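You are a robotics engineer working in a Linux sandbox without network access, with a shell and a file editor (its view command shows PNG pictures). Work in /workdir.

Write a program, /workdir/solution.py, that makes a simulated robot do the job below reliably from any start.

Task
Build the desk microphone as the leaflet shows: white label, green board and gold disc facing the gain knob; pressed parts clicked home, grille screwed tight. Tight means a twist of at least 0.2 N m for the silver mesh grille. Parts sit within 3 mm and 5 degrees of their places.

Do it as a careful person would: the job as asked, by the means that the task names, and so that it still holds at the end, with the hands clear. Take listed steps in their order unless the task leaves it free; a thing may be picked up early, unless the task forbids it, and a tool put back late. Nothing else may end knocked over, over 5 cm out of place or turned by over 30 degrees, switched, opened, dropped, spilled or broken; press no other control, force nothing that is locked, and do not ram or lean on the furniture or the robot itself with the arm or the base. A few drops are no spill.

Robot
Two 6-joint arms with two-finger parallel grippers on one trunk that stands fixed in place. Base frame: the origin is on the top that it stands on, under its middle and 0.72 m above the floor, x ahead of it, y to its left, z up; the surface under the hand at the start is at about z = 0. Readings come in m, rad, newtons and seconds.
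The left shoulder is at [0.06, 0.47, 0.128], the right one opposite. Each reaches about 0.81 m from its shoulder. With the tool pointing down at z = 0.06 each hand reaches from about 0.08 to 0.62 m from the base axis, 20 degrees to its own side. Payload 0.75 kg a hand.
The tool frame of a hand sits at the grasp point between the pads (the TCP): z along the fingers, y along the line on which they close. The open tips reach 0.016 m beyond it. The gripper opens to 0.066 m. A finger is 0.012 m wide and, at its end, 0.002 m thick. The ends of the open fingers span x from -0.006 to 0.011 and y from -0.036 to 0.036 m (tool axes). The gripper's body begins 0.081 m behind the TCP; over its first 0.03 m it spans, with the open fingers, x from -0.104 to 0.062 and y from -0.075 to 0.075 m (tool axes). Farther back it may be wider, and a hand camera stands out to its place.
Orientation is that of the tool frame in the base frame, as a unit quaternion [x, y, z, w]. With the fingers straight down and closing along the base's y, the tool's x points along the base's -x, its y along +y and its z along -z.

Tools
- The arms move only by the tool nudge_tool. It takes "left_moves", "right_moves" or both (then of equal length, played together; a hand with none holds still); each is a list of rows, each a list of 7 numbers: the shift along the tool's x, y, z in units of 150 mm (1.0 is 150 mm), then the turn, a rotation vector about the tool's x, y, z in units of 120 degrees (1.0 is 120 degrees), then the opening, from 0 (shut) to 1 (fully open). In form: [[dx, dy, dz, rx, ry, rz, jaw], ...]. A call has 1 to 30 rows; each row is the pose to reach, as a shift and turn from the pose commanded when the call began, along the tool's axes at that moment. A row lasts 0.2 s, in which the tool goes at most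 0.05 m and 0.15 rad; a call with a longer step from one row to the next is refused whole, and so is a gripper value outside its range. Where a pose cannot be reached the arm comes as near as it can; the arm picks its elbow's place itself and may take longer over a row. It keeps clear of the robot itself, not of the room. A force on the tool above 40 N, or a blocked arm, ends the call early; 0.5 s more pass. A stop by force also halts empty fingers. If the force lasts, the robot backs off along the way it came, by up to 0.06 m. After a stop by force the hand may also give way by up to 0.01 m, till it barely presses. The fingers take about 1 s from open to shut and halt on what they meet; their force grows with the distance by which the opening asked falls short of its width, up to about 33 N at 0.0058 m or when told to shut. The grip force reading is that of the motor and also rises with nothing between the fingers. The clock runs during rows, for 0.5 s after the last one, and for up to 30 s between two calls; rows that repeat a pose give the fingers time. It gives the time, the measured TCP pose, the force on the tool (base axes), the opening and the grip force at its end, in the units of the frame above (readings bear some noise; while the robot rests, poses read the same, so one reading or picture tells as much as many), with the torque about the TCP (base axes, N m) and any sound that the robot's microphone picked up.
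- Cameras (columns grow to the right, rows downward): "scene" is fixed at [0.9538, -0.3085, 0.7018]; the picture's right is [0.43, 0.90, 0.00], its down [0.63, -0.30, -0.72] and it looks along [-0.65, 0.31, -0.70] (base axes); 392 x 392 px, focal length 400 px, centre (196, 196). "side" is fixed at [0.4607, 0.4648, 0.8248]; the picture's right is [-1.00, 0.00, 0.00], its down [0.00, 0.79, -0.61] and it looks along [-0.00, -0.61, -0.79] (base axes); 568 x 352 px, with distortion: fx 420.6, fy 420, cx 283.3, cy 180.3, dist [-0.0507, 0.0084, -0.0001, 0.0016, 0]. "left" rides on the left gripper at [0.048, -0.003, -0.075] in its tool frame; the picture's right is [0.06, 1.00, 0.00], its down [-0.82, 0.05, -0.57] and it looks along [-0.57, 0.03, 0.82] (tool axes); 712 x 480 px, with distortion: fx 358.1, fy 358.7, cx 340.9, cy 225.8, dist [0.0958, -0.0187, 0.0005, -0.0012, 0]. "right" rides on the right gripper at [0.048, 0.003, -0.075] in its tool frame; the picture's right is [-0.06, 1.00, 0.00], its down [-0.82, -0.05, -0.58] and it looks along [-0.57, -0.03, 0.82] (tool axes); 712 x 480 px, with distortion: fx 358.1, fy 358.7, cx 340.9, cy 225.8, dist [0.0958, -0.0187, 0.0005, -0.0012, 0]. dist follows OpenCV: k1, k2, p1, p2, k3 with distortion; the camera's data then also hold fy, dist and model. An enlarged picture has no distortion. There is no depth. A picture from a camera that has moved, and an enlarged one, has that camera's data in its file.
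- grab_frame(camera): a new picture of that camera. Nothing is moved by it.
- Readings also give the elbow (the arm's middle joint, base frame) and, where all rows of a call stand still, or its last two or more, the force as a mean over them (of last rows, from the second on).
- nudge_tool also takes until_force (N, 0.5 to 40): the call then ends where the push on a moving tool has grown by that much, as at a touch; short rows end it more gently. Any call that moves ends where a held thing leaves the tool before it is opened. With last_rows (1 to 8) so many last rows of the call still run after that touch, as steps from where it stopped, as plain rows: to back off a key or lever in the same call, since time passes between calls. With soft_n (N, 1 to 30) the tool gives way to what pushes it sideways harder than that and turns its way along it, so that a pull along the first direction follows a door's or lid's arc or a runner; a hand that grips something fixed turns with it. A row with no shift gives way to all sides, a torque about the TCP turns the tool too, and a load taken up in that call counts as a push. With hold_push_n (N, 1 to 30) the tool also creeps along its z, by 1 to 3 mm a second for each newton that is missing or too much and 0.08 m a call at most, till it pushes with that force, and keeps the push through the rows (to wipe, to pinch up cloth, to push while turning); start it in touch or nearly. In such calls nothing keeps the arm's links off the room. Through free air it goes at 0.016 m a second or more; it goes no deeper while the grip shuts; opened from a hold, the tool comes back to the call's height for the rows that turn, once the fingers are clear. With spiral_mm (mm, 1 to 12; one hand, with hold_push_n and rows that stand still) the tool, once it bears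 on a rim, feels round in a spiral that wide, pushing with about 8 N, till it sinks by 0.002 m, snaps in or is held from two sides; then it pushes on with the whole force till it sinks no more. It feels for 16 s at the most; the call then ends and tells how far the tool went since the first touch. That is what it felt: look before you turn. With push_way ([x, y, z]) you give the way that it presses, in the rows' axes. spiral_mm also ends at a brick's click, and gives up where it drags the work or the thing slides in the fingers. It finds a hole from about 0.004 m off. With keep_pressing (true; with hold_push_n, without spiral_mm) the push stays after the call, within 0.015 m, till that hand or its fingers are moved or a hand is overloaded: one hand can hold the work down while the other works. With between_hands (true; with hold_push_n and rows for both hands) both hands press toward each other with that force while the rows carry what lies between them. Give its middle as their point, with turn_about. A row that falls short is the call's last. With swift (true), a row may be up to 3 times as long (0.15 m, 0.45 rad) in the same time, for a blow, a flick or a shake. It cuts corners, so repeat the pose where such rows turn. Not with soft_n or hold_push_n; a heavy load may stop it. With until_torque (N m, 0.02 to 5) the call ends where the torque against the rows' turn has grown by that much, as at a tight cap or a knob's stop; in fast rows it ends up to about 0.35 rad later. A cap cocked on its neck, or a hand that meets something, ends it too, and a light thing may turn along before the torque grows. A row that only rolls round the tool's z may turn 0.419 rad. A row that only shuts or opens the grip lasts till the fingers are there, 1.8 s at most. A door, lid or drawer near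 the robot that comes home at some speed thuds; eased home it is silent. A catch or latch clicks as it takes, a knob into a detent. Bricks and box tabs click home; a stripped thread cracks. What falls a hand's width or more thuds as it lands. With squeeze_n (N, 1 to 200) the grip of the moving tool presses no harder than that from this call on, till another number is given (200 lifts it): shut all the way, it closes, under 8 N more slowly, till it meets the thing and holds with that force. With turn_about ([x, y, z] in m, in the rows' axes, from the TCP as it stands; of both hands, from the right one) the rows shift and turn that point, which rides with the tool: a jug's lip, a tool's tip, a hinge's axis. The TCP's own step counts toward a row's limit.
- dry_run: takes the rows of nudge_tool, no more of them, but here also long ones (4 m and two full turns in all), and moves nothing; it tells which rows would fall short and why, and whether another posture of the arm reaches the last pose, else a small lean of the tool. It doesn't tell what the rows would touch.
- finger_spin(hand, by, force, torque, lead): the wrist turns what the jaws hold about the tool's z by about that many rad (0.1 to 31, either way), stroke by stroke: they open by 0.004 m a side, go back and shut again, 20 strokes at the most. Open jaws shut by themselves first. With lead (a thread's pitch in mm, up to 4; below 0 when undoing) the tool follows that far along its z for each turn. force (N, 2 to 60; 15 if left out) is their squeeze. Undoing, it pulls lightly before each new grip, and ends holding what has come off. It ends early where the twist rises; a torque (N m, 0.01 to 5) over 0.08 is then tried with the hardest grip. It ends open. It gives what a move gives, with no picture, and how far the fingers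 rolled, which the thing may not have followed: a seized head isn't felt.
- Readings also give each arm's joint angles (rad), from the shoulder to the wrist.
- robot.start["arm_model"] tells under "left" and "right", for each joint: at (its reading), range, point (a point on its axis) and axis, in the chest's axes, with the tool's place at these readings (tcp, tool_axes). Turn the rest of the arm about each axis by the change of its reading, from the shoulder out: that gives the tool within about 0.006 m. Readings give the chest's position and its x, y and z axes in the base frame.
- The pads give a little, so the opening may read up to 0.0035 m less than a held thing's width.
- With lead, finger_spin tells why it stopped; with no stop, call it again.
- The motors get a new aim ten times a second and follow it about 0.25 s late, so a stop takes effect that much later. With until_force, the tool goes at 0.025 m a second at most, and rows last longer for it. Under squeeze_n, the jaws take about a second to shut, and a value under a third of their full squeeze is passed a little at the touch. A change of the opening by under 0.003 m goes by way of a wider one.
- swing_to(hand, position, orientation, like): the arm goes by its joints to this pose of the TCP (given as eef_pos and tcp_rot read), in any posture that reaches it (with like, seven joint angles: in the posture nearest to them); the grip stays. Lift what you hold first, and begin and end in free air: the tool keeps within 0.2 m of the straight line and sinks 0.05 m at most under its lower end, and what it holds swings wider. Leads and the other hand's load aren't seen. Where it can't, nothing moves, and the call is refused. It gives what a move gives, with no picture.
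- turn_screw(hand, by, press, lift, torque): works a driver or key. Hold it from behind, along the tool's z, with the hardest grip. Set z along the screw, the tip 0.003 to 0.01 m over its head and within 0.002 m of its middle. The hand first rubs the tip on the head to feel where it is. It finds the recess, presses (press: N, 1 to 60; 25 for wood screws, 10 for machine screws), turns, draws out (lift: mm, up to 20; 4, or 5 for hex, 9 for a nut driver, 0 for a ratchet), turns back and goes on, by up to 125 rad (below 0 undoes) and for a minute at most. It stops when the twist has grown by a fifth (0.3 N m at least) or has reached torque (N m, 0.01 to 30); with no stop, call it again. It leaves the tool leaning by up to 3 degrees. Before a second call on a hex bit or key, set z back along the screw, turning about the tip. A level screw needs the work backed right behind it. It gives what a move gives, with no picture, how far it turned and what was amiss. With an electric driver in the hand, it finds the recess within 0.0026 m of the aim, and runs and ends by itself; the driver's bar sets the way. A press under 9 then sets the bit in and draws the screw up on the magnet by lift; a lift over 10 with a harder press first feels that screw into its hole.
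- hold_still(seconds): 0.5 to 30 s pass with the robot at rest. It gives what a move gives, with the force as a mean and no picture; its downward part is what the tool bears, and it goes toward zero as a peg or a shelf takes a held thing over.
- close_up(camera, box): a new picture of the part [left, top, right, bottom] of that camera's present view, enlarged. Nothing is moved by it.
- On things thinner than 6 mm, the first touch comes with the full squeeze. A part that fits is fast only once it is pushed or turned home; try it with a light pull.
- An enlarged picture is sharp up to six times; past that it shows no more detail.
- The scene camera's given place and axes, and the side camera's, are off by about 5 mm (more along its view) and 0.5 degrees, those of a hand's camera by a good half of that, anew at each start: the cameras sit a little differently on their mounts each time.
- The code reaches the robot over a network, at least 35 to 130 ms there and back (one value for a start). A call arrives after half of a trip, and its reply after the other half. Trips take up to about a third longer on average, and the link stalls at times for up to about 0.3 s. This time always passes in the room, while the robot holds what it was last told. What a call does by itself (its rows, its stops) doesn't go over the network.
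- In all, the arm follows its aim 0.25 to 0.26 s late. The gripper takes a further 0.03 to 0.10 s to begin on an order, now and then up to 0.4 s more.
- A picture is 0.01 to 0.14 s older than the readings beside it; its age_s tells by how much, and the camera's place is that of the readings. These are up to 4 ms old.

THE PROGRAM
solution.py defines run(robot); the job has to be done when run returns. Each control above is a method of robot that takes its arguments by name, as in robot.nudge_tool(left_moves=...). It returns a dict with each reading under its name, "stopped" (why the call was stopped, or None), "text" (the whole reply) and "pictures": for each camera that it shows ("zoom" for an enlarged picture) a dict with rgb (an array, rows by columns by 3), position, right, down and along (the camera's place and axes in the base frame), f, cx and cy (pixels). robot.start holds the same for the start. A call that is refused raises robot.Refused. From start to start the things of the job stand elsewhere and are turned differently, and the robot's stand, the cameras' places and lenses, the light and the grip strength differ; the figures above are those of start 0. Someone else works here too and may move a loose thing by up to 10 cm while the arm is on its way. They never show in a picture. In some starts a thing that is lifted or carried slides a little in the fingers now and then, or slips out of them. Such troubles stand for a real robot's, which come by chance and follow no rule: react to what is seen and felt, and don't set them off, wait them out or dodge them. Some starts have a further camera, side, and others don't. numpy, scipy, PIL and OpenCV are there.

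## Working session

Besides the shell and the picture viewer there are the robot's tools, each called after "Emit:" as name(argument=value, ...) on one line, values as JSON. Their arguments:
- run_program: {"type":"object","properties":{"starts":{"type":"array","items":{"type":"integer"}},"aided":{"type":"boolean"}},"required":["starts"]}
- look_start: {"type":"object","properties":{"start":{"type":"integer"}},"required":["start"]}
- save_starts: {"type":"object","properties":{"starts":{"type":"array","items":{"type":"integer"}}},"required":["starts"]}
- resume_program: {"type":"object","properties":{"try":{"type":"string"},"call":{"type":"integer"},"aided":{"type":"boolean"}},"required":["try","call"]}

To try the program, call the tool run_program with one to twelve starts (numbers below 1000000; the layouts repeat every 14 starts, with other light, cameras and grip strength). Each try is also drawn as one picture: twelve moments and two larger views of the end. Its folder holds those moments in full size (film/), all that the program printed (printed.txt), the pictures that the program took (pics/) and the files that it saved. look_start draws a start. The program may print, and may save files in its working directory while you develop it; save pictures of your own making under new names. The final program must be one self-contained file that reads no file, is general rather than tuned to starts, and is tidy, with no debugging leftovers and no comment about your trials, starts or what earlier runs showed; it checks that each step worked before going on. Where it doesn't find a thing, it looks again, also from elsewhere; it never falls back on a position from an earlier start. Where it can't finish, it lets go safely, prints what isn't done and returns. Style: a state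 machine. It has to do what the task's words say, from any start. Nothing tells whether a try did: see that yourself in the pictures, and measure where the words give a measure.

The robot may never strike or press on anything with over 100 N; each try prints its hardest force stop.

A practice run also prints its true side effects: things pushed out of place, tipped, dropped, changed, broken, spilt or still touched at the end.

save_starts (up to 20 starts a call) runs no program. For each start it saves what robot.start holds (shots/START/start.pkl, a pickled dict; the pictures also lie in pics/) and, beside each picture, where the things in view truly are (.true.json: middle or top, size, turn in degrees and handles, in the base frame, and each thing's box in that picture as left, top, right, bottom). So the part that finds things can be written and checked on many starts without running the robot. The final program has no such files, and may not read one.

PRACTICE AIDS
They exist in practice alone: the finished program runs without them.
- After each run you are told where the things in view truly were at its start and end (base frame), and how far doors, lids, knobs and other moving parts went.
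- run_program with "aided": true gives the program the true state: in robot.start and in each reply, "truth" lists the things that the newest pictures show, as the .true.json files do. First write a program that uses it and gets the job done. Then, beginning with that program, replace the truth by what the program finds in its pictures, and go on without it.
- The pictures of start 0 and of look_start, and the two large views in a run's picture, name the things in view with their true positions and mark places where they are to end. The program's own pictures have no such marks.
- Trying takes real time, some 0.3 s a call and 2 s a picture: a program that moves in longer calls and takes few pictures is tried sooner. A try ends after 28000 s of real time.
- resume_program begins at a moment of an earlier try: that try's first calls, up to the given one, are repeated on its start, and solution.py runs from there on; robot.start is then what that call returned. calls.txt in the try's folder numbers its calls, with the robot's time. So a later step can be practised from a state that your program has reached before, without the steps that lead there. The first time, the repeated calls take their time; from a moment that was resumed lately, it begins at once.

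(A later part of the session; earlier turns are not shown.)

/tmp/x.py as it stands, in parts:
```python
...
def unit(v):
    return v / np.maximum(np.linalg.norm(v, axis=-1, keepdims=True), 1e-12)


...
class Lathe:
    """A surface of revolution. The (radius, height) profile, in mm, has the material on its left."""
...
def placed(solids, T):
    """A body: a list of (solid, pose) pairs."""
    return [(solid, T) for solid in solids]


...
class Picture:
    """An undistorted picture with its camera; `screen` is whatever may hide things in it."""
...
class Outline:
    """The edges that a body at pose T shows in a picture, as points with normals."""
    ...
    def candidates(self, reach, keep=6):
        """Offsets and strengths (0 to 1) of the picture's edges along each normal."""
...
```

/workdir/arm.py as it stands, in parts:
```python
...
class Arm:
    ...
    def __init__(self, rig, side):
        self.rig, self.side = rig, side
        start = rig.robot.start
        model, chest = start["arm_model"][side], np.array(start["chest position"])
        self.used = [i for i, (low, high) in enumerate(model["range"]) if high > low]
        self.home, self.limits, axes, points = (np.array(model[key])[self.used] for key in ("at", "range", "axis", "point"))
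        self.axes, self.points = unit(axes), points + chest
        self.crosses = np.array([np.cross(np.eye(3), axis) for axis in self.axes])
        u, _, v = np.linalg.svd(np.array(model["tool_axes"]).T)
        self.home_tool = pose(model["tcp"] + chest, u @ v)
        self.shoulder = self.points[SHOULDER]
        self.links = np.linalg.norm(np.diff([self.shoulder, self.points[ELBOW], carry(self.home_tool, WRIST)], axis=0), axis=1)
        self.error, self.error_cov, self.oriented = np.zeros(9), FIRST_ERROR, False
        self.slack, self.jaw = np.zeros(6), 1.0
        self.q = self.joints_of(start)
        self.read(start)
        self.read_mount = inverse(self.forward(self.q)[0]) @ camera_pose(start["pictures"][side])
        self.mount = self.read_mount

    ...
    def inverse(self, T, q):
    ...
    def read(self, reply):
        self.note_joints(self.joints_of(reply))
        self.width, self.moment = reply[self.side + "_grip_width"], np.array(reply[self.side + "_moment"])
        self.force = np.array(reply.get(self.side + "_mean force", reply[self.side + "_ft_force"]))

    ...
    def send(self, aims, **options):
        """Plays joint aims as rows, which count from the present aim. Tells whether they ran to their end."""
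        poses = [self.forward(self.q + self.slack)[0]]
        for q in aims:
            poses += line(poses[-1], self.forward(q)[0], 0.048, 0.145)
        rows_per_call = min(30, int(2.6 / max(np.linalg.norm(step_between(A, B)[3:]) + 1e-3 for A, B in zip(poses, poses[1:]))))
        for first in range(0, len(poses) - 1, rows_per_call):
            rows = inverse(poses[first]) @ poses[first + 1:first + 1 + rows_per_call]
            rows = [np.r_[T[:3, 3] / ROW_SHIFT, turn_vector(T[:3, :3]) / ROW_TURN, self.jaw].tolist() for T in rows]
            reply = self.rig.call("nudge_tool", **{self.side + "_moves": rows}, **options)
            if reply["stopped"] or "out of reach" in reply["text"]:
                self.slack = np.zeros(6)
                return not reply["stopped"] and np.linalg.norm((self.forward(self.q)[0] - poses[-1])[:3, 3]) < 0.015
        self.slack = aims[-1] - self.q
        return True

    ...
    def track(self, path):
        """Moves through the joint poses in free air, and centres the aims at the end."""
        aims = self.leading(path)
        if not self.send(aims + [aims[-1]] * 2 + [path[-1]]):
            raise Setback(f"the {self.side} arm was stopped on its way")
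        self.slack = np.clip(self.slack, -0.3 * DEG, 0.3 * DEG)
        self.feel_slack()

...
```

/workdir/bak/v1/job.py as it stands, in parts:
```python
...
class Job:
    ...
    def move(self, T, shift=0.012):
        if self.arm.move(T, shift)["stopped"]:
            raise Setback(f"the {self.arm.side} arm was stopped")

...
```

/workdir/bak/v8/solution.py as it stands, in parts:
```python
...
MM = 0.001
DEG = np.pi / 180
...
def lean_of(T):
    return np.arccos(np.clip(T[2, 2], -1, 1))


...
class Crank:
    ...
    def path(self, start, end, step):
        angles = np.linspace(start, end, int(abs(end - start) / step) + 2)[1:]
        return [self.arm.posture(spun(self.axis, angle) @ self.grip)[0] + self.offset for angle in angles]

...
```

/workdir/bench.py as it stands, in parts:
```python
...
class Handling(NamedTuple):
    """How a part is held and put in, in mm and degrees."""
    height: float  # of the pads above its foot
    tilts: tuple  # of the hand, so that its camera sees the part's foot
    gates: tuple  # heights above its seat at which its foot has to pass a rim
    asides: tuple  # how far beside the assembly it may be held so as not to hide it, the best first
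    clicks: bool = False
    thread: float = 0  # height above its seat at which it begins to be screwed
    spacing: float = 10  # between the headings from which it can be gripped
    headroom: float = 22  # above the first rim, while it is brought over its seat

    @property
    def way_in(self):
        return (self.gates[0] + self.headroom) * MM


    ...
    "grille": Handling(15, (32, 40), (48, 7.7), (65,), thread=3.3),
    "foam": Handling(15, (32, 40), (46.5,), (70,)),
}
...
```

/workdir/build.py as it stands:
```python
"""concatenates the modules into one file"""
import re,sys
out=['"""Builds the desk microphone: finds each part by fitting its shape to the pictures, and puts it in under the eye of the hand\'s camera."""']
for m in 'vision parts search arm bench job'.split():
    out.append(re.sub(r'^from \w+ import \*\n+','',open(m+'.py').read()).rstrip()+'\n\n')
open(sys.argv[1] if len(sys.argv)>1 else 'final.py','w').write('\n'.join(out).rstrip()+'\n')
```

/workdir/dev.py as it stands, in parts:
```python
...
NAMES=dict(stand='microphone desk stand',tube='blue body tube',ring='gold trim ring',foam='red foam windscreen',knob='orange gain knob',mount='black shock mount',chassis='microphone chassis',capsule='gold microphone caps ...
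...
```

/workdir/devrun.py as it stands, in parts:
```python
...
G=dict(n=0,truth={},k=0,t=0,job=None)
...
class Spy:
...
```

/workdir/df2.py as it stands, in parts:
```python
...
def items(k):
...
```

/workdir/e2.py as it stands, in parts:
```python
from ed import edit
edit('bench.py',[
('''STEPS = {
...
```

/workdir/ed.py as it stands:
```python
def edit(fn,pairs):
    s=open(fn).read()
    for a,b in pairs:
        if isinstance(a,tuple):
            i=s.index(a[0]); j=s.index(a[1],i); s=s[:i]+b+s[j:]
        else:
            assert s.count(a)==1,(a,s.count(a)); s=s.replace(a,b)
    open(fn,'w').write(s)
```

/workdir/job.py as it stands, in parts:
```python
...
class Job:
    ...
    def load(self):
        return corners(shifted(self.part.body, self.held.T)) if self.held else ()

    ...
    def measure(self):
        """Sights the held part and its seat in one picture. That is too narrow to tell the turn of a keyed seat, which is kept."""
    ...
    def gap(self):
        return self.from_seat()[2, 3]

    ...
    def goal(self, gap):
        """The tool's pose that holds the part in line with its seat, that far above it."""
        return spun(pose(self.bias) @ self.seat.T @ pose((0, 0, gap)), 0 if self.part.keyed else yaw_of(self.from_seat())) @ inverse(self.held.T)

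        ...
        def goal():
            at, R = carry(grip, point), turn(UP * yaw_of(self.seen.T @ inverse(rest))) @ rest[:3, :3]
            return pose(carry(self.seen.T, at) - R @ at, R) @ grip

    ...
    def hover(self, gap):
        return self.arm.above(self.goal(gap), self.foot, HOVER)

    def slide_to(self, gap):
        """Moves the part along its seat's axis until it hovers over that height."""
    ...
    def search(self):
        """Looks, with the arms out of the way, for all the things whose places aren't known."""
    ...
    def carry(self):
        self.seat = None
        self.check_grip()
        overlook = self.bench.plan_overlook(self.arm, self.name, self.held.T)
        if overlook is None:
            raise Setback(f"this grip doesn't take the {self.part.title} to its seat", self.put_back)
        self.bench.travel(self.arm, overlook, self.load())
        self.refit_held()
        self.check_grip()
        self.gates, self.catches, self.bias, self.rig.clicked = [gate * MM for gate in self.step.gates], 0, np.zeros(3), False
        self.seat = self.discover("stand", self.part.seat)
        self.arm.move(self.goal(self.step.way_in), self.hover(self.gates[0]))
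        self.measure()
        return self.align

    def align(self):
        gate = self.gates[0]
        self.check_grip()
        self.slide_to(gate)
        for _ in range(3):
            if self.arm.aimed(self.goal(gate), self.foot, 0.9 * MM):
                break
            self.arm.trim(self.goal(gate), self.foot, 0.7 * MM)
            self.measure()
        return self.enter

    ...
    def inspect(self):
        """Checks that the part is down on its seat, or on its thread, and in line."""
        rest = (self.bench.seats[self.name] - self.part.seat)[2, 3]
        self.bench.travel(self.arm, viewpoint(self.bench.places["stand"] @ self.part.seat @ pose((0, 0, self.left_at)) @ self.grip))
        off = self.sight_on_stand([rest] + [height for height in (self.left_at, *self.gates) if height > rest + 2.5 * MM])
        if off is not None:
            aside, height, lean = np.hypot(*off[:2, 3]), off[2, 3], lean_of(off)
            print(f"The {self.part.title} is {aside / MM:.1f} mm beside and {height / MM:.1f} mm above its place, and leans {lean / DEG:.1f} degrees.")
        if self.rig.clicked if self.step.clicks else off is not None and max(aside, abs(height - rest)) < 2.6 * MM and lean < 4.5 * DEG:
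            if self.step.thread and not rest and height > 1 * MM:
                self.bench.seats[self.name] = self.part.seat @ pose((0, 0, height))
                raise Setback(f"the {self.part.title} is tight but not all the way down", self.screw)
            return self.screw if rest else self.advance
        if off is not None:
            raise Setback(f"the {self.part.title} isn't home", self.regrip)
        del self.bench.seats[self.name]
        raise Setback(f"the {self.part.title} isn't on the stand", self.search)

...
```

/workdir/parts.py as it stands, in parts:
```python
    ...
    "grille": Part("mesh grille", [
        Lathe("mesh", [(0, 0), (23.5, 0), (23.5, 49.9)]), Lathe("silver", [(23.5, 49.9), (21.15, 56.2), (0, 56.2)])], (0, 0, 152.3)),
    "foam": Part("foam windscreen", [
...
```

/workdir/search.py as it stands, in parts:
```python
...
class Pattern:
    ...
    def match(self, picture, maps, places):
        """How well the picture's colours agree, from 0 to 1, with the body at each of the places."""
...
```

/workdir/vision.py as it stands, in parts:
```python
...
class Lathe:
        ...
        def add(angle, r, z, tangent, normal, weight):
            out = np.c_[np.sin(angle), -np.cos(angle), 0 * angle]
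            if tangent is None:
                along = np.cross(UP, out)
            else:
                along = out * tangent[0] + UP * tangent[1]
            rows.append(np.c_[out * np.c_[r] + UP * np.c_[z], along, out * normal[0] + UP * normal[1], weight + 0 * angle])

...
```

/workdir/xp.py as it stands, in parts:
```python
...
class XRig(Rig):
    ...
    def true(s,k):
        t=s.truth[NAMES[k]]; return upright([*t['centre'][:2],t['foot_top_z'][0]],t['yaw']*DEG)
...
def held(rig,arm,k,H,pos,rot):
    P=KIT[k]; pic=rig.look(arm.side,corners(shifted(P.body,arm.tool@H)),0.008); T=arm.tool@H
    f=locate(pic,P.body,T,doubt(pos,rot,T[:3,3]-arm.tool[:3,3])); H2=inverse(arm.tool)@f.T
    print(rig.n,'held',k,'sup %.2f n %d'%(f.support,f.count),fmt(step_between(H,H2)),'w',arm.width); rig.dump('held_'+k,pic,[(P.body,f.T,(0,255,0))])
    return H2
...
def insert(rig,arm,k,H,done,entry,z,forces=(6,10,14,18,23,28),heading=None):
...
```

```bash
cd /workdir; python3 - <<'EOF'
import json,glob
seen=set()
for f in glob.glob('shots/0/pics/*.true.json'):
    for t in json.load(open(f))['things']:
        if t['name'] not in seen and ('foam' in t['name'] or 'grille' in t['name'] or 'ring' in t['name'] or 'tube' in t['name']): seen.add(t['name']); print({k:v for k,v in t.items() if k!='box'})
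EOF
sed -n '/^class Lathe/,/^class Block/p' vision.py; sed -n '/^class Outline/,$p' vision.py; ls runs/045_start102/o | tail -30 | grep pkl | tr '\n' ' '
```

```text
{'name': 'blue body tube', 'centre': [0.584, -0.18, 0.032], 'size': [0.047, 0.047, 0.05], 'yaw': 136.0, 'tilt': 0, 'foot_top_z': [0.007, 0.057]}
{'name': 'gold trim ring', 'centre': [0.315, 0.081, 0.012], 'size': [0.049, 0.049, 0.01], 'yaw': 136.0, 'tilt': 0, 'foot_top_z': [0.007, 0.017]}
{'name': 'red foam windscreen', 'centre': [0.247, 0.148, 0.036], 'size': [0.058, 0.058, 0.057], 'yaw': 136.0, 'tilt': 0, 'foot_top_z': [0.007, 0.064]}
{'name': 'silver mesh grille', 'centre': [0.178, 0.076, 0.036], 'size': [0.047, 0.047, 0.057], 'yaw': 136.0, 'tilt': 0, 'foot_top_z': [0.007, 0.064]}
class Lathe:
    """A surface of revolution. The (radius, height) profile, in mm, has the material on its left."""

    def __init__(self, colour, profile, place=None, smooth=False, arc=np.pi):
        self.colour, self.smooth, self.arc = colour, smooth, arc
        self.place = np.eye(4) if place is None else place
        self.profile = np.array(profile, float) * MM
        run = unit(np.diff(self.profile, axis=0))
        self.normals = np.c_[run[:, 1], -run[:, 0]]

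    def cast(self, eye, rays):
        """How far along each ray the surface is first met."""
        o, d = carry(inverse(self.place), eye), rays @ self.place[:3, :3]
        first = np.full(len(d), np.inf)
        with np.errstate(all="ignore"):
            for (r0, z0), (r1, z1) in zip(self.profile[:-1], self.profile[1:]):
                if abs(z1 - z0) < 1e-7:
                    t = (z0 - o[2]) / d[:, 2]
                    r = np.hypot(o[0] + t * d[:, 0], o[1] + t * d[:, 1])
                    first = np.where((t > 0) & (t < first) & ((r - r0) * (r - r1) <= 0), t, first)
                    continue
                slope = (r1 - r0) / (z1 - z0)
                r, dr = r0 + slope * (o[2] - z0), slope * d[:, 2]
                a = d[:, 0] ** 2 + d[:, 1] ** 2 - dr ** 2
                b = o[0] * d[:, 0] + o[1] * d[:, 1] - r * dr
                root = np.sqrt(b * b - a * (o[0] ** 2 + o[1] ** 2 - r * r))
                for t in ((-b - root) / a, (-b + root) / a):
                    z = o[2] + t * d[:, 2]
                    met = (t > 0) & (t < first) & ((z - z0) * (z - z1) <= 0)
                    if self.arc < np.pi:
                        met &= abs(np.arctan2(o[0] + t * d[:, 0], -o[1] - t * d[:, 1])) < self.arc
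                    first = np.where(met, t, first)
        return first

    def edges(self, eye, spacing):
        """Rows of point, tangent, outward direction and weight along the rims and outlines."""
        o, rows = carry(inverse(self.place), eye), []
        closed = np.allclose(self.profile[0], self.profile[-1])
        last = len(self.normals) - 1

        def add(angle, r, z, tangent, normal, weight):
            out = np.c_[np.sin(angle), -np.cos(angle), 0 * angle]
            if tangent is None:
                along = np.cross(UP, out)
            else:
                along = out * tangent[0] + UP * tangent[1]
            rows.append(np.c_[out * np.c_[r] + UP * np.c_[z], along, out * normal[0] + UP * normal[1], weight + 0 * angle])

        for i, (r, z) in enumerate(self.profile[:-1] if closed else self.profile):
            if r < 1e-6:
                continue
            sides = self.normals[[i - 1 if i or closed else 0, min(i, last)]]
            count = int(2 * self.arc * r / spacing) + 6
            angle = ((np.arange(count) + 0.5) / count * 2 - 1) * self.arc
            reach = o[0] * np.sin(angle) - o[1] * np.cos(angle) - r
            faces = sum((n[0] * reach + n[1] * (o[2] - z) > 0).astype(int) for n in sides)
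            add(angle, r, z, None, unit(sides.sum(0)), np.array([0, 1, 0 if self.smooth else 0.6])[faces])
        for p, q, n in zip(self.profile[:-1], self.profile[1:], self.normals):
            if n[0] < 1e-3:
                continue
            count = int(np.linalg.norm(q - p) / spacing + 0.5)
            r, z = (p + np.c_[(np.arange(count) + 0.5) / max(count, 1)] * (q - p)).T
            cosine = (n[0] * p[0] + n[1] * (p[1] - o[2])) / (n[0] * max(np.hypot(o[0], o[1]), 1e-9))
            for side in (-1, 1):
                if self.arc < np.pi:
                    add(np.full(count, side * self.arc), r, z, unit(q - p), n, 1.0)
                else:
                    angle = np.arctan2(o[0], -o[1]) + side * np.arccos(np.clip(cosine, -1, 1))
                    add(np.full(count, angle), r, z, unit(q - p), n, float(abs(cosine) < 1))
        return moved_edges(self.place, np.concatenate(rows))

    def corners(self):
        angle = np.arange(12) * np.pi / 6
        return carry(self.place, [(r * np.sin(a), r * np.cos(a), z) for r, z in self.profile for a in angle])


class Block:
class Outline:
    """The edges that a body at pose T shows in a picture, as points with normals."""

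    def __init__(self, picture, body, T, spacing=5.0, border=3):
        self.picture = picture
        body = shifted(body, T)
        distance = np.linalg.norm(corners(body) - picture.eye, axis=1).mean()
        rows = np.concatenate([moved_edges(at, solid.edges(carry(inverse(at), picture.eye), spacing * distance / picture.f))
                               for solid, at in body])
        shown = (rows[:, 9] > 0) & picture.holds(picture.project(rows[:, :3]), border)
        probe = rows[shown, :3] + 0.2 * MM * rows[shown, 6:9]
        shown[shown] = cast(body + picture.screen, picture.eye, probe - picture.eye)[0] > 1
        self.shown, rows = shown, rows[shown]
        self.points, self.pixels = rows[:, :3], picture.project(rows[:, :3])
        self.rates = picture.pixel_rates(self.points, T[:3, 3])
        along = np.einsum("nij,nj->ni", self.rates[:, :, :3], rows[:, 3:6])
        self.weights = rows[:, 9] * np.minimum(np.linalg.norm(along, axis=1) * distance / picture.f + 0.2, 1)
        self.tangents = unit(along)
        self.normals = self.tangents[:, ::-1] * (-1, 1)
        self.jacobian = np.einsum("ni,nij->nj", self.normals, self.rates)

    def candidates(self, reach, keep=6):
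        """Offsets and strengths (0 to 1) of the picture's edges along each normal."""
        offsets = np.arange(-reach - 1, reach + 1.1, 0.5)
        line = self.pixels[:, None] + offsets[:, None] * self.normals[:, None]
        gx, gy = (sum(sample(slope, line + k * self.tangents[:, None]) for k in (-1.5, 0, 1.5)) / 3
                  for slope in self.picture.slopes)
        across, along = (np.sqrt(((gx * v[:, 0, None, None] + gy * v[:, 1, None, None]) ** 2).mean(2))
                         for v in (self.normals, self.tangents))
        contrast = np.maximum(across - 1.5 * along - 0.4 * uniform_filter1d(across, 21, axis=1) - 0.3, 0)
        before, here, after = across[:, :-2], across[:, 1:-1], across[:, 2:]
        strength = np.where((here > before) & (here >= after), (contrast / (contrast + 3.0))[:, 1:-1], 0)
        places = offsets[1:-1] + 0.25 * (before - after) / np.minimum(before - 2 * here + after, -1e-6)
        best = np.argsort(-strength, axis=1)[:, :keep]
        strength = np.take_along_axis(strength, best, 1)
        return np.where(strength > 0, np.take_along_axis(places, best, 1), 1e3), strength


class Fit:
    """A fitted pose with its covariance, the share of the model's edges that were found, and their number."""

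    def __init__(self, T, cov, support=0.0, count=0):
        self.T, self.cov, self.support, self.count = T, cov, support, count


def refine(pictures, body, T, prior, cov, scatter=None, rounds=3):
    """Pulls the body's edges onto the pictures' edges, from T and from starts scattered about it."""
    stiffness, rng = np.linalg.inv(cov), np.random.default_rng(0)
    fit = Fit(T, cov)
    for _ in range(rounds):
        outlines = [o for o in (Outline(p, body, fit.T) for p in pictures) if len(o.points)]
        if sum(len(o.points) for o in outlines) < 12:
            return Fit(T, cov)
        J = np.concatenate([o.jacobian for o in outlines])
        weights = np.concatenate([o.weights for o in outlines])
        spread = 0.5 if scatter is None else np.percentile(np.sqrt(np.einsum("ni,ij,nj->n", J, scatter, J)), 80)
        places, strengths = map(np.concatenate, zip(*(o.candidates(int(min(3 * spread + 3, 30))) for o in outlines)))
        off, trust = step_between(prior, fit.T), min(1.0, 120 / weights.sum())

        def match(steps, width):
            miss = places - (steps @ J.T)[:, :, None]
            pull = strengths * np.exp(-0.5 * (miss / width) ** 2)
            best = pull.argmax(2)[:, :, None]
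            return np.take_along_axis(pull, best, 2)[:, :, 0] * weights, np.take_along_axis(miss, best, 2)[:, :, 0]

        def merit(steps, width):
            return match(steps, width)[0].sum(1) * trust - 0.5 * np.einsum("ki,ij,kj->k", steps + off, stiffness, steps + off)

        steps = np.zeros((1, 6))
        widths = [1.5, 1.0, 0.8]
        if scatter is not None:
            width = max(1.5, spread / 2)
            steps = np.r_[steps, rng.multivariate_normal(np.zeros(6), scatter, 400, method="eigh")]
            steps = steps[np.argsort(-merit(steps, width))[:16]]
            widths = list(np.geomspace(width, 0.8, 8))
        for width in widths:
            pull, miss = match(steps, width)
            pull *= trust / width ** 2
            H = np.einsum("kn,ni,nj->kij", pull, J, J, optimize=True) + stiffness
            steps = steps + np.linalg.solve(H, ((pull * miss) @ J - (steps + off) @ stiffness)[:, :, None])[:, :, 0]
        best = merit(steps, 1.0).argmax()
        support = match(steps[best:best + 1], 1.0)[0].sum() / weights.sum()
        fit = Fit(nudged(fit.T, steps[best]), np.linalg.inv(H[best]), support, len(J))
        scatter = None
    return fit


def best_shifts(picture, outline, reach, count):
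    """The shifts in the picture at which the outline finds most edges of its own direction."""
    gx, gy = picture.slopes
    maps, pad = [], reach + 40
    for angle in np.arange(8) * np.pi / 8:
        c, s = np.float32(np.cos(angle)), np.float32(np.sin(angle))
        contrast = np.maximum(np.sqrt(((c * gx + s * gy) ** 2).mean(2)) - np.sqrt(((c * gy - s * gx) ** 2).mean(2)), 0)
        strength = cv2.GaussianBlur(cv2.dilate(contrast / (contrast + 5), np.ones((3, 3))), (0, 0), 0.8)
        maps.append(np.pad(strength - 0.5 * cv2.blur(strength, (15, 15)), pad, constant_values=0.05))
    bins = np.round(np.arctan2(outline.normals[:, 1], outline.normals[:, 0]) * 8 / np.pi).astype(int) % 8
    score = np.zeros((2 * reach + 1, 2 * reach + 1))
    for (u, v), k, weight in zip(outline.pixels.round().astype(int) + pad, bins, outline.weights):
        score += weight * maps[k][v - reach:v + reach + 1, u - reach:u + reach + 1]
    rows, columns = np.nonzero(score == maximum_filter(score, 7))
    order = np.argsort(-score[rows, columns])[:count]
    return np.c_[columns[order], rows[order]] - reach


def locate(picture, body, T, cov, tries=4):
    """Finds the body in the picture, given a guess T of covariance cov."""
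    outline = Outline(picture, body, T)
    if len(outline.points) < 12:
        return Fit(T, cov)
    rate = outline.rates.mean(0)
    common = rate @ cov @ rate.T
    spread = np.sqrt(np.linalg.eigvalsh(common)[-1])
    if spread < 3:
        return refine([picture], body, T, T, cov, cov)
    extent = np.ptp(outline.pixels, axis=0).max()
    factor = np.clip(min(spread / 5, extent / 70), 1, 4)
    small = picture.reduced(factor) if factor > 1.2 else picture
    factor = picture.f / small.f
    gain = cov @ rate.T @ np.linalg.inv(common + np.eye(2) * (1.5 * factor) ** 2)
    rest = cov - gain @ rate @ cov
    shifts = best_shifts(small, Outline(small, body, T, 3.0, -10), int(min(3.5 * spread / factor + 2, 150)), tries)
    fits = [refine([small], body, nudged(T, gain @ shift * factor), T, cov, rest, 2) for shift in shifts]
    stiffness = np.linalg.inv(cov)

    def worth(fit):
        off = step_between(T, fit.T)
        return fit.support * min(1.0, 0.5 + fit.count / max(f.count + 1 for f in fits)) - 0.002 * off @ stiffness @ off

    best = max(fits, key=worth)
    return refine([picture], body, best.T, T, cov, 4 * best.cov)
0435_255_measure.pkl 0437_256_refit_held.pkl 0437_257_measure.pkl 0439_258_refit_held.pkl 0439_259_measure.pkl 0441_260_refit_held.pkl 0441_261_measure.pkl 0443_262_refit_held.pkl 0443_263_measure.pkl 0445_264_refit_held.pkl 0445_265_measure.pkl 0450_266_discover.pkl 0451_267_sight_on_stand.pkl 0451_268_sight_on_stand.pkl 0451_269_sight_on_stand.pkl 
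```

```bash
cd /workdir && cat > t54.py <<'EOF'
import glob,pickle,re,sys
from job import *
np.set_printoptions(linewidth=220,suppress=True,precision=2)
def load(f):
    d=pickle.load(open(f,'rb')); d['pic']=Picture(cv2.imdecode(d['png'],1),d['camera'],d['f'],d['centre'],d['screen']); return d
def data():
  out=[]
  for run in sorted(glob.glob('runs/045_start*')):
    try: L=open(run+'/log.txt').read().split('\n')
    except: continue
    idx=[i for i,l in enumerate(L) if "STATE inspect ['grille']" in l]
    if not idx: continue
    for l in L[idx[-1]:]:
        if 'sight_on_stand' in l:
            fs=sorted(glob.glob(run+'/o/%04d_*_sight_on_stand.pkl'%int(l.split()[0])),key=lambda f:int(f.split('_')[-4])); out.append([load(f) for f in fs[:2]]); break
  return out
def body(p): 
    r,z0,z1,rt,z2=p
    return placed([Lathe('mesh',[(0,z0),(r,z0),(r,z1)]),Lathe('silver',[(r,z1),(rt,z2),(0,z2)])],np.eye(4))
def score(pic,b,T):
    o=Outline(pic,b,T); pl,st=o.candidates(4); return ((st*np.exp(-.5*(pl/.9)**2)).max(1)*o.weights).sum()/o.weights.sum()
if __name__=='__main__':
  D=data(); print(len(D))
  for base,g in D: print((inverse(base['fit'])@g['fit'])[:3,3]/MM, carry(inverse(base['fit']),base['pic'].eye)/MM)
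  def tot(p):
    b=body(p); return np.mean([score(g['pic'],b,base['fit']) for base,g in D])
  p=np.array([23.5,0,49.9,21.15,56.2]); best=tot(p); print(p,best)
  for step in (.6,.3,.15,.15,.07):
    for k in range(5):
      for sg in (1,-1):
        while True:
          q=p.copy(); q[k]+=sg*step; s=tot(q)
          if s>best: p,best=q,s
          else: break
    print(p,best)
EOF
time python3 t54.py
```

```text
9
[-0.22 -0.88 -0.86] [-15.01 145.04 145.12]
[ 0.23 -1.   -0.89] [ -6.53 149.69 147.33]
[ 0.97  0.09 -1.02] [-137.19  -50.69  147.06]
[-0.03 -0.85 -0.32] [-14.61 143.41 146.69]
[ 0.2  -0.95 -1.08] [-14.51 147.41 147.03]
[-0.15 -1.13 -1.05] [ 45.73 136.95 142.49]
[-0.02 -1.18 -0.83] [ 38.84 141.55 142.67]
[-0.   -1.28 -1.47] [-25.22 146.43 147.3 ]
[ 0.76 -0.12 -0.99] [-142.38  -43.13  147.4 ]
[23.5   0.   49.9  21.15 56.2 ] 0.3742262613866508
[23.5   0.6  49.9  20.55 56.2 ] 0.40050574948868584
[23.5   0.3  49.6  20.85 55.9 ] 0.4372108570937021
[23.35  0.15 49.6  21.   55.75] 0.4617268353736434
[23.35  0.15 49.6  21.15 55.6 ] 0.46845388385497433
[23.28  0.08 49.53 21.22 55.6 ] 0.47276772610467827
real	0m3.824s
user	0m3.824s
sys	0m0.129s
```

```bash
cd /workdir && cat > t55.py <<'EOF'
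import glob,pickle,re,sys,collections
from job import *
np.set_printoptions(linewidth=220,suppress=True,precision=2)
R=collections.defaultdict(list)
for run in sorted(glob.glob('runs/045_start*')+glob.glob('runs/046_start*')+glob.glob('runs/034_start*')):
    try: L=open(run+'/log.txt').read().split('\n')
    except: continue
    part=call=state=None; rows=collections.defaultdict(list)
    for l in L:
        m=re.search(r"STATE (\w+) \['(\w+)'",l)
        if m: state,part=m[1],m[2]
        m=re.match(r"\s+(\d+) measure",l)
        if m: call=int(m[1])
        m=re.match(r"\s+REL (\S+) (\S+) (\S+) .*true z (\S+) xy \[\s*(\S+)\s+(\S+)\s*\]",l)
        if m and state in('carry','align','enter'):
            v=np.array([float(x) for x in m.groups()]); f=glob.glob(run+'/o/%04d_*_measure.pkl'%call)
            if not f: continue
            d=pickle.load(open(f[-1],'rb')); ah=unit(-carry(inverse(d['fit']),d['camera'][:3,3])*(1,1,0))[:2]; e=v[:2]-v[4:6]
            key=part+('_low' if part in('tube','grille') and v[2]<25 else '')
            rows[key].append((e@ah,e@(-ah[1],ah[0]),v[2]-v[3]))
    for k,v in rows.items(): R[k].append(np.median(v,0))
for k,v in R.items(): v=np.array(v); print('%-12s n%2d'%(k,len(v)),'seen-true: ahead, side, up',v.mean(0),'sd',v.std(0))
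EOF
python3 t55.py; grep -c "c[1-9] F" runs/045_start*/log.txt | tr '\n' ' '; for p in knob mount chassis tube ring capsule grille foam; do echo -n "$p enters: "; cat runs/045_start*/log.txt runs/034_start*/log.txt | grep -c "STATE enter \['$p"; done
```

```text
knob         n25 seen-true: ahead, side, up [-0.46 -0.04  0.8 ] sd [0.44 0.44 0.47]
mount        n17 seen-true: ahead, side, up [-0.39 -0.06  0.94] sd [0.56 0.4  0.19]
chassis      n17 seen-true: ahead, side, up [-0.01  0.05 -0.03] sd [0.43 0.36 0.35]
tube         n17 seen-true: ahead, side, up [-0.3   0.09  0.57] sd [0.5  0.53 0.21]
tube_low     n17 seen-true: ahead, side, up [-0.05  0.08  0.11] sd [0.5  0.37 0.14]
ring         n17 seen-true: ahead, side, up [-0.27 -0.1   0.51] sd [0.54 0.36 0.46]
capsule      n17 seen-true: ahead, side, up [0.3  0.09 0.18] sd [0.41 0.37 0.34]
grille       n17 seen-true: ahead, side, up [ 0.24  0.12 -0.51] sd [0.47 0.67 0.32]
grille_low   n17 seen-true: ahead, side, up [ 0.61 -0.02 -0.3 ] sd [0.25 0.26 0.21]
foam         n17 seen-true: ahead, side, up [-0.74  0.04  1.45] sd [0.59 0.43 1.03]
runs/045_start100/log.txt:0 runs/045_start102/log.txt:16 runs/045_start104/log.txt:6 runs/045_start105/log.txt:58 runs/045_start106/log.txt:0 runs/045_start107/log.txt:6 runs/045_start108/log.txt:0 runs/045_start109/log.txt:11 runs/045_start111/log.txt:16 knob enters: 35
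mount enters: 21
chassis enters: 18
tube enters: 35
ring enters: 19
capsule enters: 20
grille enters: 35
foam enters: 17
```

```bash
cd /workdir && python3 - <<'EOF'
from ed import edit
edit('parts.py',[('Lathe("mesh", [(0, 0), (23.5, 0), (23.5, 49.9)]), Lathe("silver", [(23.5, 49.9), (21.15, 56.2), (0, 56.2)])','Lathe("mesh", [(0, 0), (23.3, 0), (23.3, 49.55)]), Lathe("silver", [(23.3, 49.55), (21.15, 55.7), (0, 55.7)])')])
edit('bench.py',[('''    headroom: float = 22  # above the first rim, while it is brought over its seat
''','''    headroom: float = 22  # above the first rim, while it is brought over its seat
    chamfer: float = 0  # by how much the assembly rises above that rim
'''),('return (self.gates[0] + self.headroom) * MM','return (self.gates[0] + self.chamfer + self.headroom) * MM'),
('"foam": Handling(15, (32, 40), (46.5,), (70,)),','"foam": Handling(15, (32, 40), (41.5,), (70,), chamfer=5),')])
edit('job.py',[('self.hover(self.gates[0]))','self.hover(self.gates[0] + self.step.chamfer * MM))'),('        self.slide_to(gate)\n','        self.slide_to(gate + self.step.chamfer * MM)\n'),
('not rest and height > 1 * MM','not rest and height > 1.6 * MM')])
EOF
cat > xp6.py <<'EOF'
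import sys; sys.path.insert(0,'/workdir')
import devrun, pickle, time
from job import *
from dev import NAMES
def run(robot):
    devrun.os.makedirs('st',exist_ok=True); devrun.LOG=open('log.txt','w'); G=devrun.G
    job,state,g=pickle.load(open('/workdir/runs/045_start102/st/0429.pkl','rb')); G.update(g); G['dump']=0; job.rig.robot=devrun.Spy(robot); job.bench.tried=[]; G['job']=job
    s=job; a=s.arm; t0=time.time(); n=[0]
    stand=lambda: np.r_[np.array(G['truth'][NAMES['stand']]['centre'][:2])*1e3,G['truth'][NAMES['stand']]['yaw']]
    real=s.release
    def release():
        print('gap %.1f'%(s.gap()/MM),'catches',s.catches,stand(),'lean %.1f'%(lean_of(s.grip@s.held.T)/DEG)); n[0]+=1
        if time.time()-t0>420: return real()
        a.move(s.goal(0.025),pace=6*MM); s.measure(); a.move(s.goal(0.05),s.goal(0.07),pace=6*MM); s.setbacks=0
        return s.carry
    s.release=release
    devrun.pickle=type('P',(),dict(dump=staticmethod(lambda *a:None)))
    a.move(s.goal(0.07)); s.run(s.carry)
EOF
cp xp6.py solution.py
```

```text
(no output)
```

Emit:
resume_program(try="045_start102", call=429, aided=true)

```text
start 102: the program ran to its end; ended at 859 s after 189 calls; force stops 0; side effects: none; picture: runs/057_start102/film.png
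truly, at the start (base frame, m): microphone desk stand middle [0.374, -0.082, 0.037], turned 137.0 degrees; blue body tube middle [0.601, -0.182, 0.032], turned 137.0 degrees; gold trim ring middle [0.325, 0.071, 0.012], turned 137.0 degrees; red foam windscreen middle [0.255, 0.136, 0.036], turned 137.0 degrees; orange gain knob middle [0.524, -0.111, 0.014], turned 137.0 degrees; black shock mount middle [0.463, -0.192, 0.023], turned 137.0 degrees; microphone chassis middle [0.533, -0.256, 0.056], turned 137.0 degrees; gold microphone capsule middle [0.257, -0.002, 0.027], turned 137.0 degrees; silver mesh grille middle [0.187, 0.062, 0.036], turned 137.0 degrees; leaflet middle [0.247, -0.323, 0.133], turned 138.0 degrees; orange t-shirt middle [0.573, -0.514, 0.028], its own corners (two of the hem, then the upper outer ends) [[0.684, -0.469, 0.002], [0.53, -0.476, 0.001], [0.558, -0.475, 0.017], [0.657, -0.544, 0.001]], the middle of its top edge [0.509, -0.546, 0.006], 21% lying open; microphone kit board middle [0.401, -0.053, 0.004], turned 137.0 degrees
truly, at the end (base frame, m): microphone desk stand middle [0.371, -0.083, 0.037], turned 133.0 degrees; blue body tube middle [0.371, -0.084, 0.124], turned 73.0 degrees; gold trim ring middle [0.371, -0.084, 0.154], turned -139.0 degrees; red foam windscreen middle [0.371, -0.084, 0.198], turned -91.0 degrees; orange gain knob middle [0.401, -0.056, 0.032], turned 139.0 degrees; black shock mount middle [0.371, -0.083, 0.073], turned 133.0 degrees; microphone chassis middle [0.371, -0.083, 0.126], turned 133.0 degrees; silver mesh grille middle [0.371, -0.083, 0.188], turned -25.0 degrees; leaflet middle [0.247, -0.323, 0.133], turned 138.0 degrees; orange t-shirt middle [0.573, -0.514, 0.028], its own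 corners (two of the hem, then the upper outer ends) [[0.684, -0.469, 0.002], [0.53, -0.476, 0.001], [0.558, -0.475, 0.017], [0.657, -0.544, 0.001]], the middle of its top edge [0.509, -0.546, 0.006], 21% lying open
gap 0.3 catches 0 [371. -83. 133.] lean 2.2
gap 0.3 catches 0 [371. -83. 133.] lean 2.2
gap 0.3 catches 0 [371. -83. 133.] lean 1.9
gap 0.2 catches 0 [371. -83. 133.] lean 1.9
gap 0.1 catches 0 [371. -83. 133.] lean 1.9
gap 0.6 catches 0 [371. -83. 133.] lean 1.9
gap 0.4 catches 0 [371. -83. 133.] lean 3.5
The foam windscreen is 0.4 mm beside and 0.8 mm above its place, and leans 0.5 degrees.
The foam windscreen is in place.
The microphone is built.
```

```bash
cd /workdir && grep -E "REL|STATE (align|enter|press|carry)|SETBACK|SAID" runs/057_start102/log.txt | sed 's/ w 0.0[0-9]*//; s/ t[0-9]* STATE//; s/\[.foam.\] left//' | cut -c1-110 | head -90
```

```text
430 carry 
  REL 1.5 -3.7 56.1 0.7 0.8 -0.0 c0 F [-2.  3. -3.] true z 56 xy [ 2. -4.] tilt 1
435 align 
  REL 2.5 0.2 59.8 0.2 1.4 -0.0 c0 F [-5. 10. -5.] true z 60 xy [3. 0.] tilt 1
  REL 1.9 -0.8 56.9 0.1 1.4 -0.0 c0 F [-2.  4. -3.] true z 56 xy [ 2. -1.] tilt 1
444 enter 
  REL -0.4 0.7 39.6 -0.1 0.2 0.0 c0 F [-3.  5. -0.] true z 40 xy [-1.  1.] tilt 0
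  REL 0.5 0.0 31.4 -0.5 -1.0 0.0 c0 F [ 4. -6.  3.] true z 31 xy [0. 0.] tilt 1
448 press 
  REL 0.6 0.4 12.2 0.5 0.4 -0.0 c0 F [ 2. -0. -0.] true z 11 xy [0. 0.] tilt 1
  REL 0.4 0.2 4.8 0.2 0.4 -0.0 c0 F [  6. -11.   3.] true z 4 xy [0. 0.] tilt 1
  REL 0.9 0.0 4.4 0.1 0.1 -0.0 c0 F [-3.  4.  0.] true z 4 xy [0. 0.] tilt 1
  REL 1.0 -0.3 0.3 -0.0 -0.5 0.0 c0 F [ 2. -3.  7.] true z 0 xy [0. 0.] tilt 0
  REL -0.7 0.2 25.7 -0.0 -0.1 0.0 c0 F [ 3. -4.  4.] true z 25 xy [-1. -0.] tilt 1
459 carry 
  REL 1.8 -2.4 54.2 0.5 0.5 -0.0 c0 F [-1.  2.  0.] true z 53 xy [ 2. -3.] tilt 1
464 align 
  REL 1.9 -0.0 46.2 0.1 1.4 -0.0 c0 F [ 4. -7.  1.] true z 49 xy [1. 0.] tilt 1
  REL 1.3 -0.7 62.7 -0.3 1.7 0.0 c0 F [1. 0. 1.] true z 62 xy [ 2. -1.] tilt 1
  REL 2.3 -0.6 60.6 1.3 1.3 -0.0 c0 F [  9. -16.   6.] true z 60 xy [ 3. -1.] tilt 2
476 enter 
  REL 0.3 -0.4 38.6 1.0 -0.4 0.0 c0 F [-1.  4.  0.] true z 38 xy [0. 0.] tilt 1
478 press 
  REL 0.3 -0.5 20.7 -0.1 0.0 0.0 c0 F [-0.  1. -2.] true z 21 xy [ 1. -1.] tilt 0
  REL 0.4 0.1 2.9 0.5 0.4 -0.0 c0 F [  6. -11.   4.] true z 2 xy [0. 0.] tilt 1
  REL 0.6 0.2 7.3 0.2 0.7 -0.0 c0 F [ 1. -1. -1.] true z 6 xy [0. 0.] tilt 1
  REL 0.8 0.4 0.3 0.3 -0.0 0.0 c0 F [-4.  8.  0.] true z 0 xy [0. 0.] tilt 1
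  REL 1.1 0.1 0.3 0.1 -0.3 0.0 c0 F [ 0. -2.  6.] true z 0 xy [0. 0.] tilt 0
  REL 0.3 0.2 28.1 0.0 0.0 -0.0 c0 F [-5.  9. -3.] true z 28 xy [0. 0.] tilt 1
491 carry 
  REL 1.2 -1.0 53.0 0.6 0.4 -0.0 c0 F [-5.  9. -5.] true z 53 xy [ 1. -1.] tilt 0
496 align 
496 enter 
  REL -1.6 0.2 42.0 0.4 -0.4 0.0 c0 F [-8. 16. -2.] true z 42 xy [-2.  1.] tilt 1
  REL 1.0 -0.7 33.3 -0.0 -1.3 0.0 c0 F [ 4. -7.  5.] true z 32 xy [0. 0.] tilt 2
500 press 
  REL 0.9 -0.2 19.1 -0.2 0.5 0.0 c0 F [-1.  3. -3.] true z 19 xy [ 1. -1.] tilt 1
  REL 1.0 0.1 6.1 0.5 0.2 -0.0 c0 F [ 1. -2. -0.] true z 5 xy [ 1. -1.] tilt 1
  REL 0.9 0.0 0.4 0.5 -0.1 0.0 c0 F [-5.  6.  0.] true z 0 xy [0. 0.] tilt 1
  REL 1.1 -0.6 0.3 -0.3 -0.1 0.0 c0 F [-2.  4.  4.] true z 0 xy [ 1. -1.] tilt 0
  REL 0.6 0.1 26.5 -0.5 -0.3 0.0 c0 F [-4.  7. -3.] true z 26 xy [0. 0.] tilt 0
511 carry 
  REL -0.1 0.4 47.5 0.7 -0.2 0.0 c0 F [ 5. -9.  2.] true z 47 xy [-1.  1.] tilt 1
516 align 
  REL 2.1 0.8 45.9 0.2 0.5 -0.0 c0 F [-3.  8. -4.] true z 49 xy [1. 1.] tilt 0
  REL 0.9 -0.3 56.9 0.3 0.5 -0.0 c0 F [ 3. -6.  3.] true z 56 xy [1. 0.] tilt 0
  REL 2.6 -0.1 56.2 0.9 1.2 -0.0 c0 F [-3.  5. -5.] true z 56 xy [ 4. -1.] tilt 1
525 enter 
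  REL 0.1 0.3 40.4 0.4 -0.2 0.0 c0 F [-2.  3.  1.] true z 41 xy [0. 0.] tilt 1
  REL 0.8 -0.2 28.7 -0.8 -1.5 0.0 c0 F [ 3. -8.  5.] true z 28 xy [0. 0.] tilt 2
529 press 
  REL -0.3 -0.4 8.3 0.0 0.1 -0.0 c0 F [  5. -11.   4.] true z 7 xy [-1. -1.] tilt 0
  REL 0.2 0.5 3.9 0.2 -0.5 0.0 c0 F [-2.  5. -0.] true z 3 xy [-1.  1.] tilt 1
  REL 0.4 -0.6 0.2 0.0 -0.8 0.0 c0 F [-4.  7.  2.] true z 0 xy [-1. -1.] tilt 1
  REL -0.8 0.3 23.4 -0.3 -0.2 0.0 c0 F [-2.  6. -3.] true z 23 xy [-1. -0.] tilt 0
538 carry 
  REL 0.4 -1.5 52.3 0.8 0.1 -0.0 c0 F [-1.  3. -4.] true z 52 xy [ 0. -1.] tilt 1
543 align 
  REL 1.7 0.4 50.1 1.0 0.9 -0.0 c0 F [-5.  8. -4.] true z 51 xy [1. 0.] tilt 1
  REL 1.1 0.4 57.0 1.0 1.0 -0.0 c0 F [-2.  4. -3.] true z 57 xy [1. 0.] tilt 1
  REL 1.7 0.2 54.4 0.9 0.7 -0.0 c0 F [ 10. -16.   4.] true z 54 xy [3. 0.] tilt 1
552 enter 
  REL -1.2 -0.5 34.7 0.3 -0.6 0.0 c0 F [-4.  7. -0.] true z 35 xy [-1. -1.] tilt 1
554 press 
  REL 0.3 -0.1 20.2 -0.2 0.7 0.0 c0 F [ 4. -8.  3.] true z 20 xy [ 1. -1.] tilt 1
  REL 0.7 0.1 5.5 0.4 0.3 -0.0 c0 F [-3.  4. -4.] true z 5 xy [ 1. -1.] tilt 1
  REL 0.7 0.2 0.3 0.4 -0.2 0.0 c0 F [-7. 11. -1.] true z 0 xy [0. 0.] tilt 1
  REL 0.1 0.1 0.1 0.2 0.0 -0.0 c0 F [ 3. -5. 10.] true z 0 xy [0. 0.] tilt 1
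  REL -0.8 0.5 21.7 -0.4 -0.6 0.0 c0 F [ 5. -8.  5.] true z 22 xy [-1. -0.] tilt 0
565 carry 
  REL 0.1 -1.7 48.3 0.4 0.2 -0.0 c0 F [-4.  7. -4.] true z 48 xy [-1. -2.] tilt 0
570 align 
  REL 0.6 0.7 51.7 0.4 0.3 -0.0 c0 F [ 1. -2.  0.] true z 51 xy [1. 1.] tilt 0
  REL 2.1 -0.6 50.1 0.2 0.4 -0.0 c0 F [-6.  9. -4.] true z 50 xy [ 2. -1.] tilt 0
  REL 0.9 0.1 52.7 0.2 0.6 -0.0 c0 F [ 0.  1. -1.] true z 50 xy [1. 0.] tilt 0
580 enter 
  REL -0.8 0.8 40.6 0.1 -0.3 0.0 c0 F [ 1. -1.  4.] true z 38 xy [-1.  1.] tilt 1
  REL 0.7 0.0 30.6 -0.3 -1.6 0.0 c0 F [ 2. -1.  2.] true z 27 xy [0. 0.] tilt 2
584 press 
  REL 0.3 0.3 11.0 0.3 0.4 -0.0 c0 F [ 1. -1. -0.] true z 10 xy [0. 0.] tilt 1
  REL -0.3 0.2 4.3 0.1 0.1 -0.0 c0 F [-1.  0.  4.] true z 4 xy [-1. -0.] tilt 0
  REL 1.3 -0.2 0.6 -0.3 -0.9 0.0 c0 F [-3.  6. -1.] true z 0 xy [0. 0.] tilt 1
  REL -0.9 0.2 27.7 0.0 -0.0 0.0 c0 F [ 2. -4.  1.] true z 27 xy [-1. -0.] tilt 0
593 carry 
  REL -0.2 -2.3 50.2 0.6 0.4 -0.0 c0 F [ 0.  0. -2.] true z 50 xy [-1. -2.] tilt 0
598 align 
  REL 0.8 0.2 45.8 0.1 0.5 -0.0 c0 F [ 2. -1. -0.] true z 46 xy [ 1. -1.] tilt 0
601 enter 
  REL -0.1 1.6 38.0 0.2 -0.1 0.0 c0 F [-2.  2.  2.] true z 38 xy [-1.  1.] tilt 1
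603 press 
```

```bash
cd /workdir && python3 - <<'EOF'
from ed import edit
edit('arm.py',[('        self.slack, self.jaw = np.zeros(6), 1.0\n','        self.slack, self.jaw, self.hindrance = np.zeros(6), 1.0, None\n'),
('''                self.slack = np.zeros(6)
                return not reply''','''                self.slack, self.hindrance = np.zeros(6), reply["stopped"] or "out of reach"
                return not reply'''),
('arm was stopped on its way")','arm was stopped on its way ({self.hindrance})")')])
EOF
python3 build.py solution.py && python3 - <<'EOF'
import ast,re,collections
src=open('solution.py').read(); t=ast.parse(src)
words=collections.Counter(re.findall(r'\w+',src))
defs=set()
for n in ast.walk(t):
    if isinstance(n,(ast.FunctionDef,ast.ClassDef)): defs.add(n.name)
    if isinstance(n,ast.Name) and isinstance(n.ctx,ast.Store): defs.add(n.id)
    if isinstance(n,ast.Attribute) and isinstance(n.ctx,ast.Store): defs.add(n.attr)
    if isinstance(n,ast.alias): defs.add(n.asname or n.name)
    if isinstance(n,ast.arg): defs.add(n.arg)
print('used once:',sorted(d for d in defs if words[d]==1))
for f in ast.walk(t):
    if isinstance(f,ast.FunctionDef):
        st={n.id for n in ast.walk(f) if isinstance(n,ast.Name) and isinstance(n.ctx,ast.Store)}|{a.arg for a in f.args.args}
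        ld={n.id for n in ast.walk(f) if isinstance(n,ast.Name) and isinstance(n.ctx,ast.Load)}
        u=st-ld-{'_','self'}
        if u: print(f.name,u)
print(max(map(len,src.split('\n'))),[l for l in src.split('\n') if re.search(r'open\(|pickle|truth|start \d|run \d|TODO|debug',l)])
EOF
sed -n 1,125p solution.py; python3 t30.py > o5.txt; diff o4.txt o5.txt | head -20
```

```text
used once: []
164 []
"""Builds the desk microphone: finds each part by fitting its shape to the pictures, and puts it in under the eye of the hand's camera."""
import re
from itertools import product
from typing import NamedTuple

import cv2
import numpy as np
from scipy.ndimage import distance_transform_edt, maximum_filter, uniform_filter1d
from scipy.spatial import ConvexHull
from scipy.spatial.transform import Rotation

MM = 0.001
DEG = np.pi / 180
UP = np.array([0.0, 0.0, 1.0])


# ---------------------------------------------------------------- rigid poses

def pose(position=(0, 0, 0), rotation=None):
    T = np.eye(4)
    T[:3, 3] = position
    if rotation is not None:
        T[:3, :3] = rotation
    return T


def turn(vector):
    return Rotation.from_rotvec(vector).as_matrix()


def turn_vector(R):
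    return Rotation.from_matrix(R).as_rotvec()


def upright(position, yaw=0.0):
    return pose(position, turn(UP * yaw))


def inverse(T):
    return pose(-T[:3, :3].T @ T[:3, 3], T[:3, :3].T)


def carry(T, points):
    return np.asarray(points) @ T[:3, :3].T + T[:3, 3]


def nudged(T, step):
    """T shifted by step[:3] and turned about its own origin by step[3:], both in base axes."""
    return pose(T[:3, 3] + step[:3], turn(step[3:]) @ T[:3, :3])


def step_between(A, B):
    """The step for which nudged(A, step) is B."""
    return np.r_[B[:3, 3] - A[:3, 3], turn_vector(B[:3, :3] @ A[:3, :3].T)]


def unit(v):
    return v / np.maximum(np.linalg.norm(v, axis=-1, keepdims=True), 1e-12)


def wrap(angle):
    return (angle + np.pi) % (2 * np.pi) - np.pi


def yaw_of(T):
    return np.arctan2(T[1, 0] - T[0, 1], T[0, 0] + T[1, 1])


def heading_of(vector):
    return np.arctan2(vector[1], vector[0])


def level(heading):
    return np.array([np.cos(heading), np.sin(heading), 0])


def lean_of(T):
    return np.arccos(np.clip(T[2, 2], -1, 1))


def doubt(shift, tilt, lever=(0, 0, 0)):
    """Covariance of a step: standard shifts, and standard turns about a pivot `lever` behind the origin."""
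    A = np.eye(6)
    A[:3, 3:] = np.cross(np.eye(3), lever).T
    return A @ np.diag(np.r_[np.ones(3) * shift, np.ones(3) * tilt] ** 2) @ A.T


# ---------------------------------------------------------------- solids

class Lathe:
    """A surface of revolution. The (radius, height) profile, in mm, has the material on its left."""

    def __init__(self, colour, profile, place=None, smooth=False, arc=np.pi):
        self.colour, self.smooth, self.arc = colour, smooth, arc
        self.place = np.eye(4) if place is None else place
        self.profile = np.array(profile, float) * MM
        run = unit(np.diff(self.profile, axis=0))
        self.normals = np.c_[run[:, 1], -run[:, 0]]

    def cast(self, eye, rays):
        """How far along each ray the surface is first met."""
        o, d = carry(inverse(self.place), eye), rays @ self.place[:3, :3]
        first = np.full(len(d), np.inf)
        with np.errstate(all="ignore"):
            for (r0, z0), (r1, z1) in zip(self.profile[:-1], self.profile[1:]):
                if abs(z1 - z0) < 1e-7:
                    t = (z0 - o[2]) / d[:, 2]
                    r = np.hypot(o[0] + t * d[:, 0], o[1] + t * d[:, 1])
                    first = np.where((t > 0) & (t < first) & ((r - r0) * (r - r1) <= 0), t, first)
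                    continue
                slope = (r1 - r0) / (z1 - z0)
                r, dr = r0 + slope * (o[2] - z0), slope * d[:, 2]
                a = d[:, 0] ** 2 + d[:, 1] ** 2 - dr ** 2
                b = o[0] * d[:, 0] + o[1] * d[:, 1] - r * dr
                root = np.sqrt(b * b - a * (o[0] ** 2 + o[1] ** 2 - r * r))
                for t in ((-b - root) / a, (-b + root) / a):
                    z = o[2] + t * d[:, 2]
                    met = (t > 0) & (t < first) & ((z - z0) * (z - z1) <= 0)
                    if self.arc < np.pi:
                        met &= abs(np.arctan2(o[0] + t * d[:, 0], -o[1] - t * d[:, 1])) < self.arc
                    first = np.where(met, t, first)
        return first

    def edges(self, eye, spacing):
        """Rows of point, tangent, outward direction and weight along the rims and outlines."""
```

```bash
cd /workdir && mkdir -p bak/v9 && cp vision.py parts.py search.py arm.py bench.py job.py build.py solution.py bak/v9/
```

```text
(no output)
```

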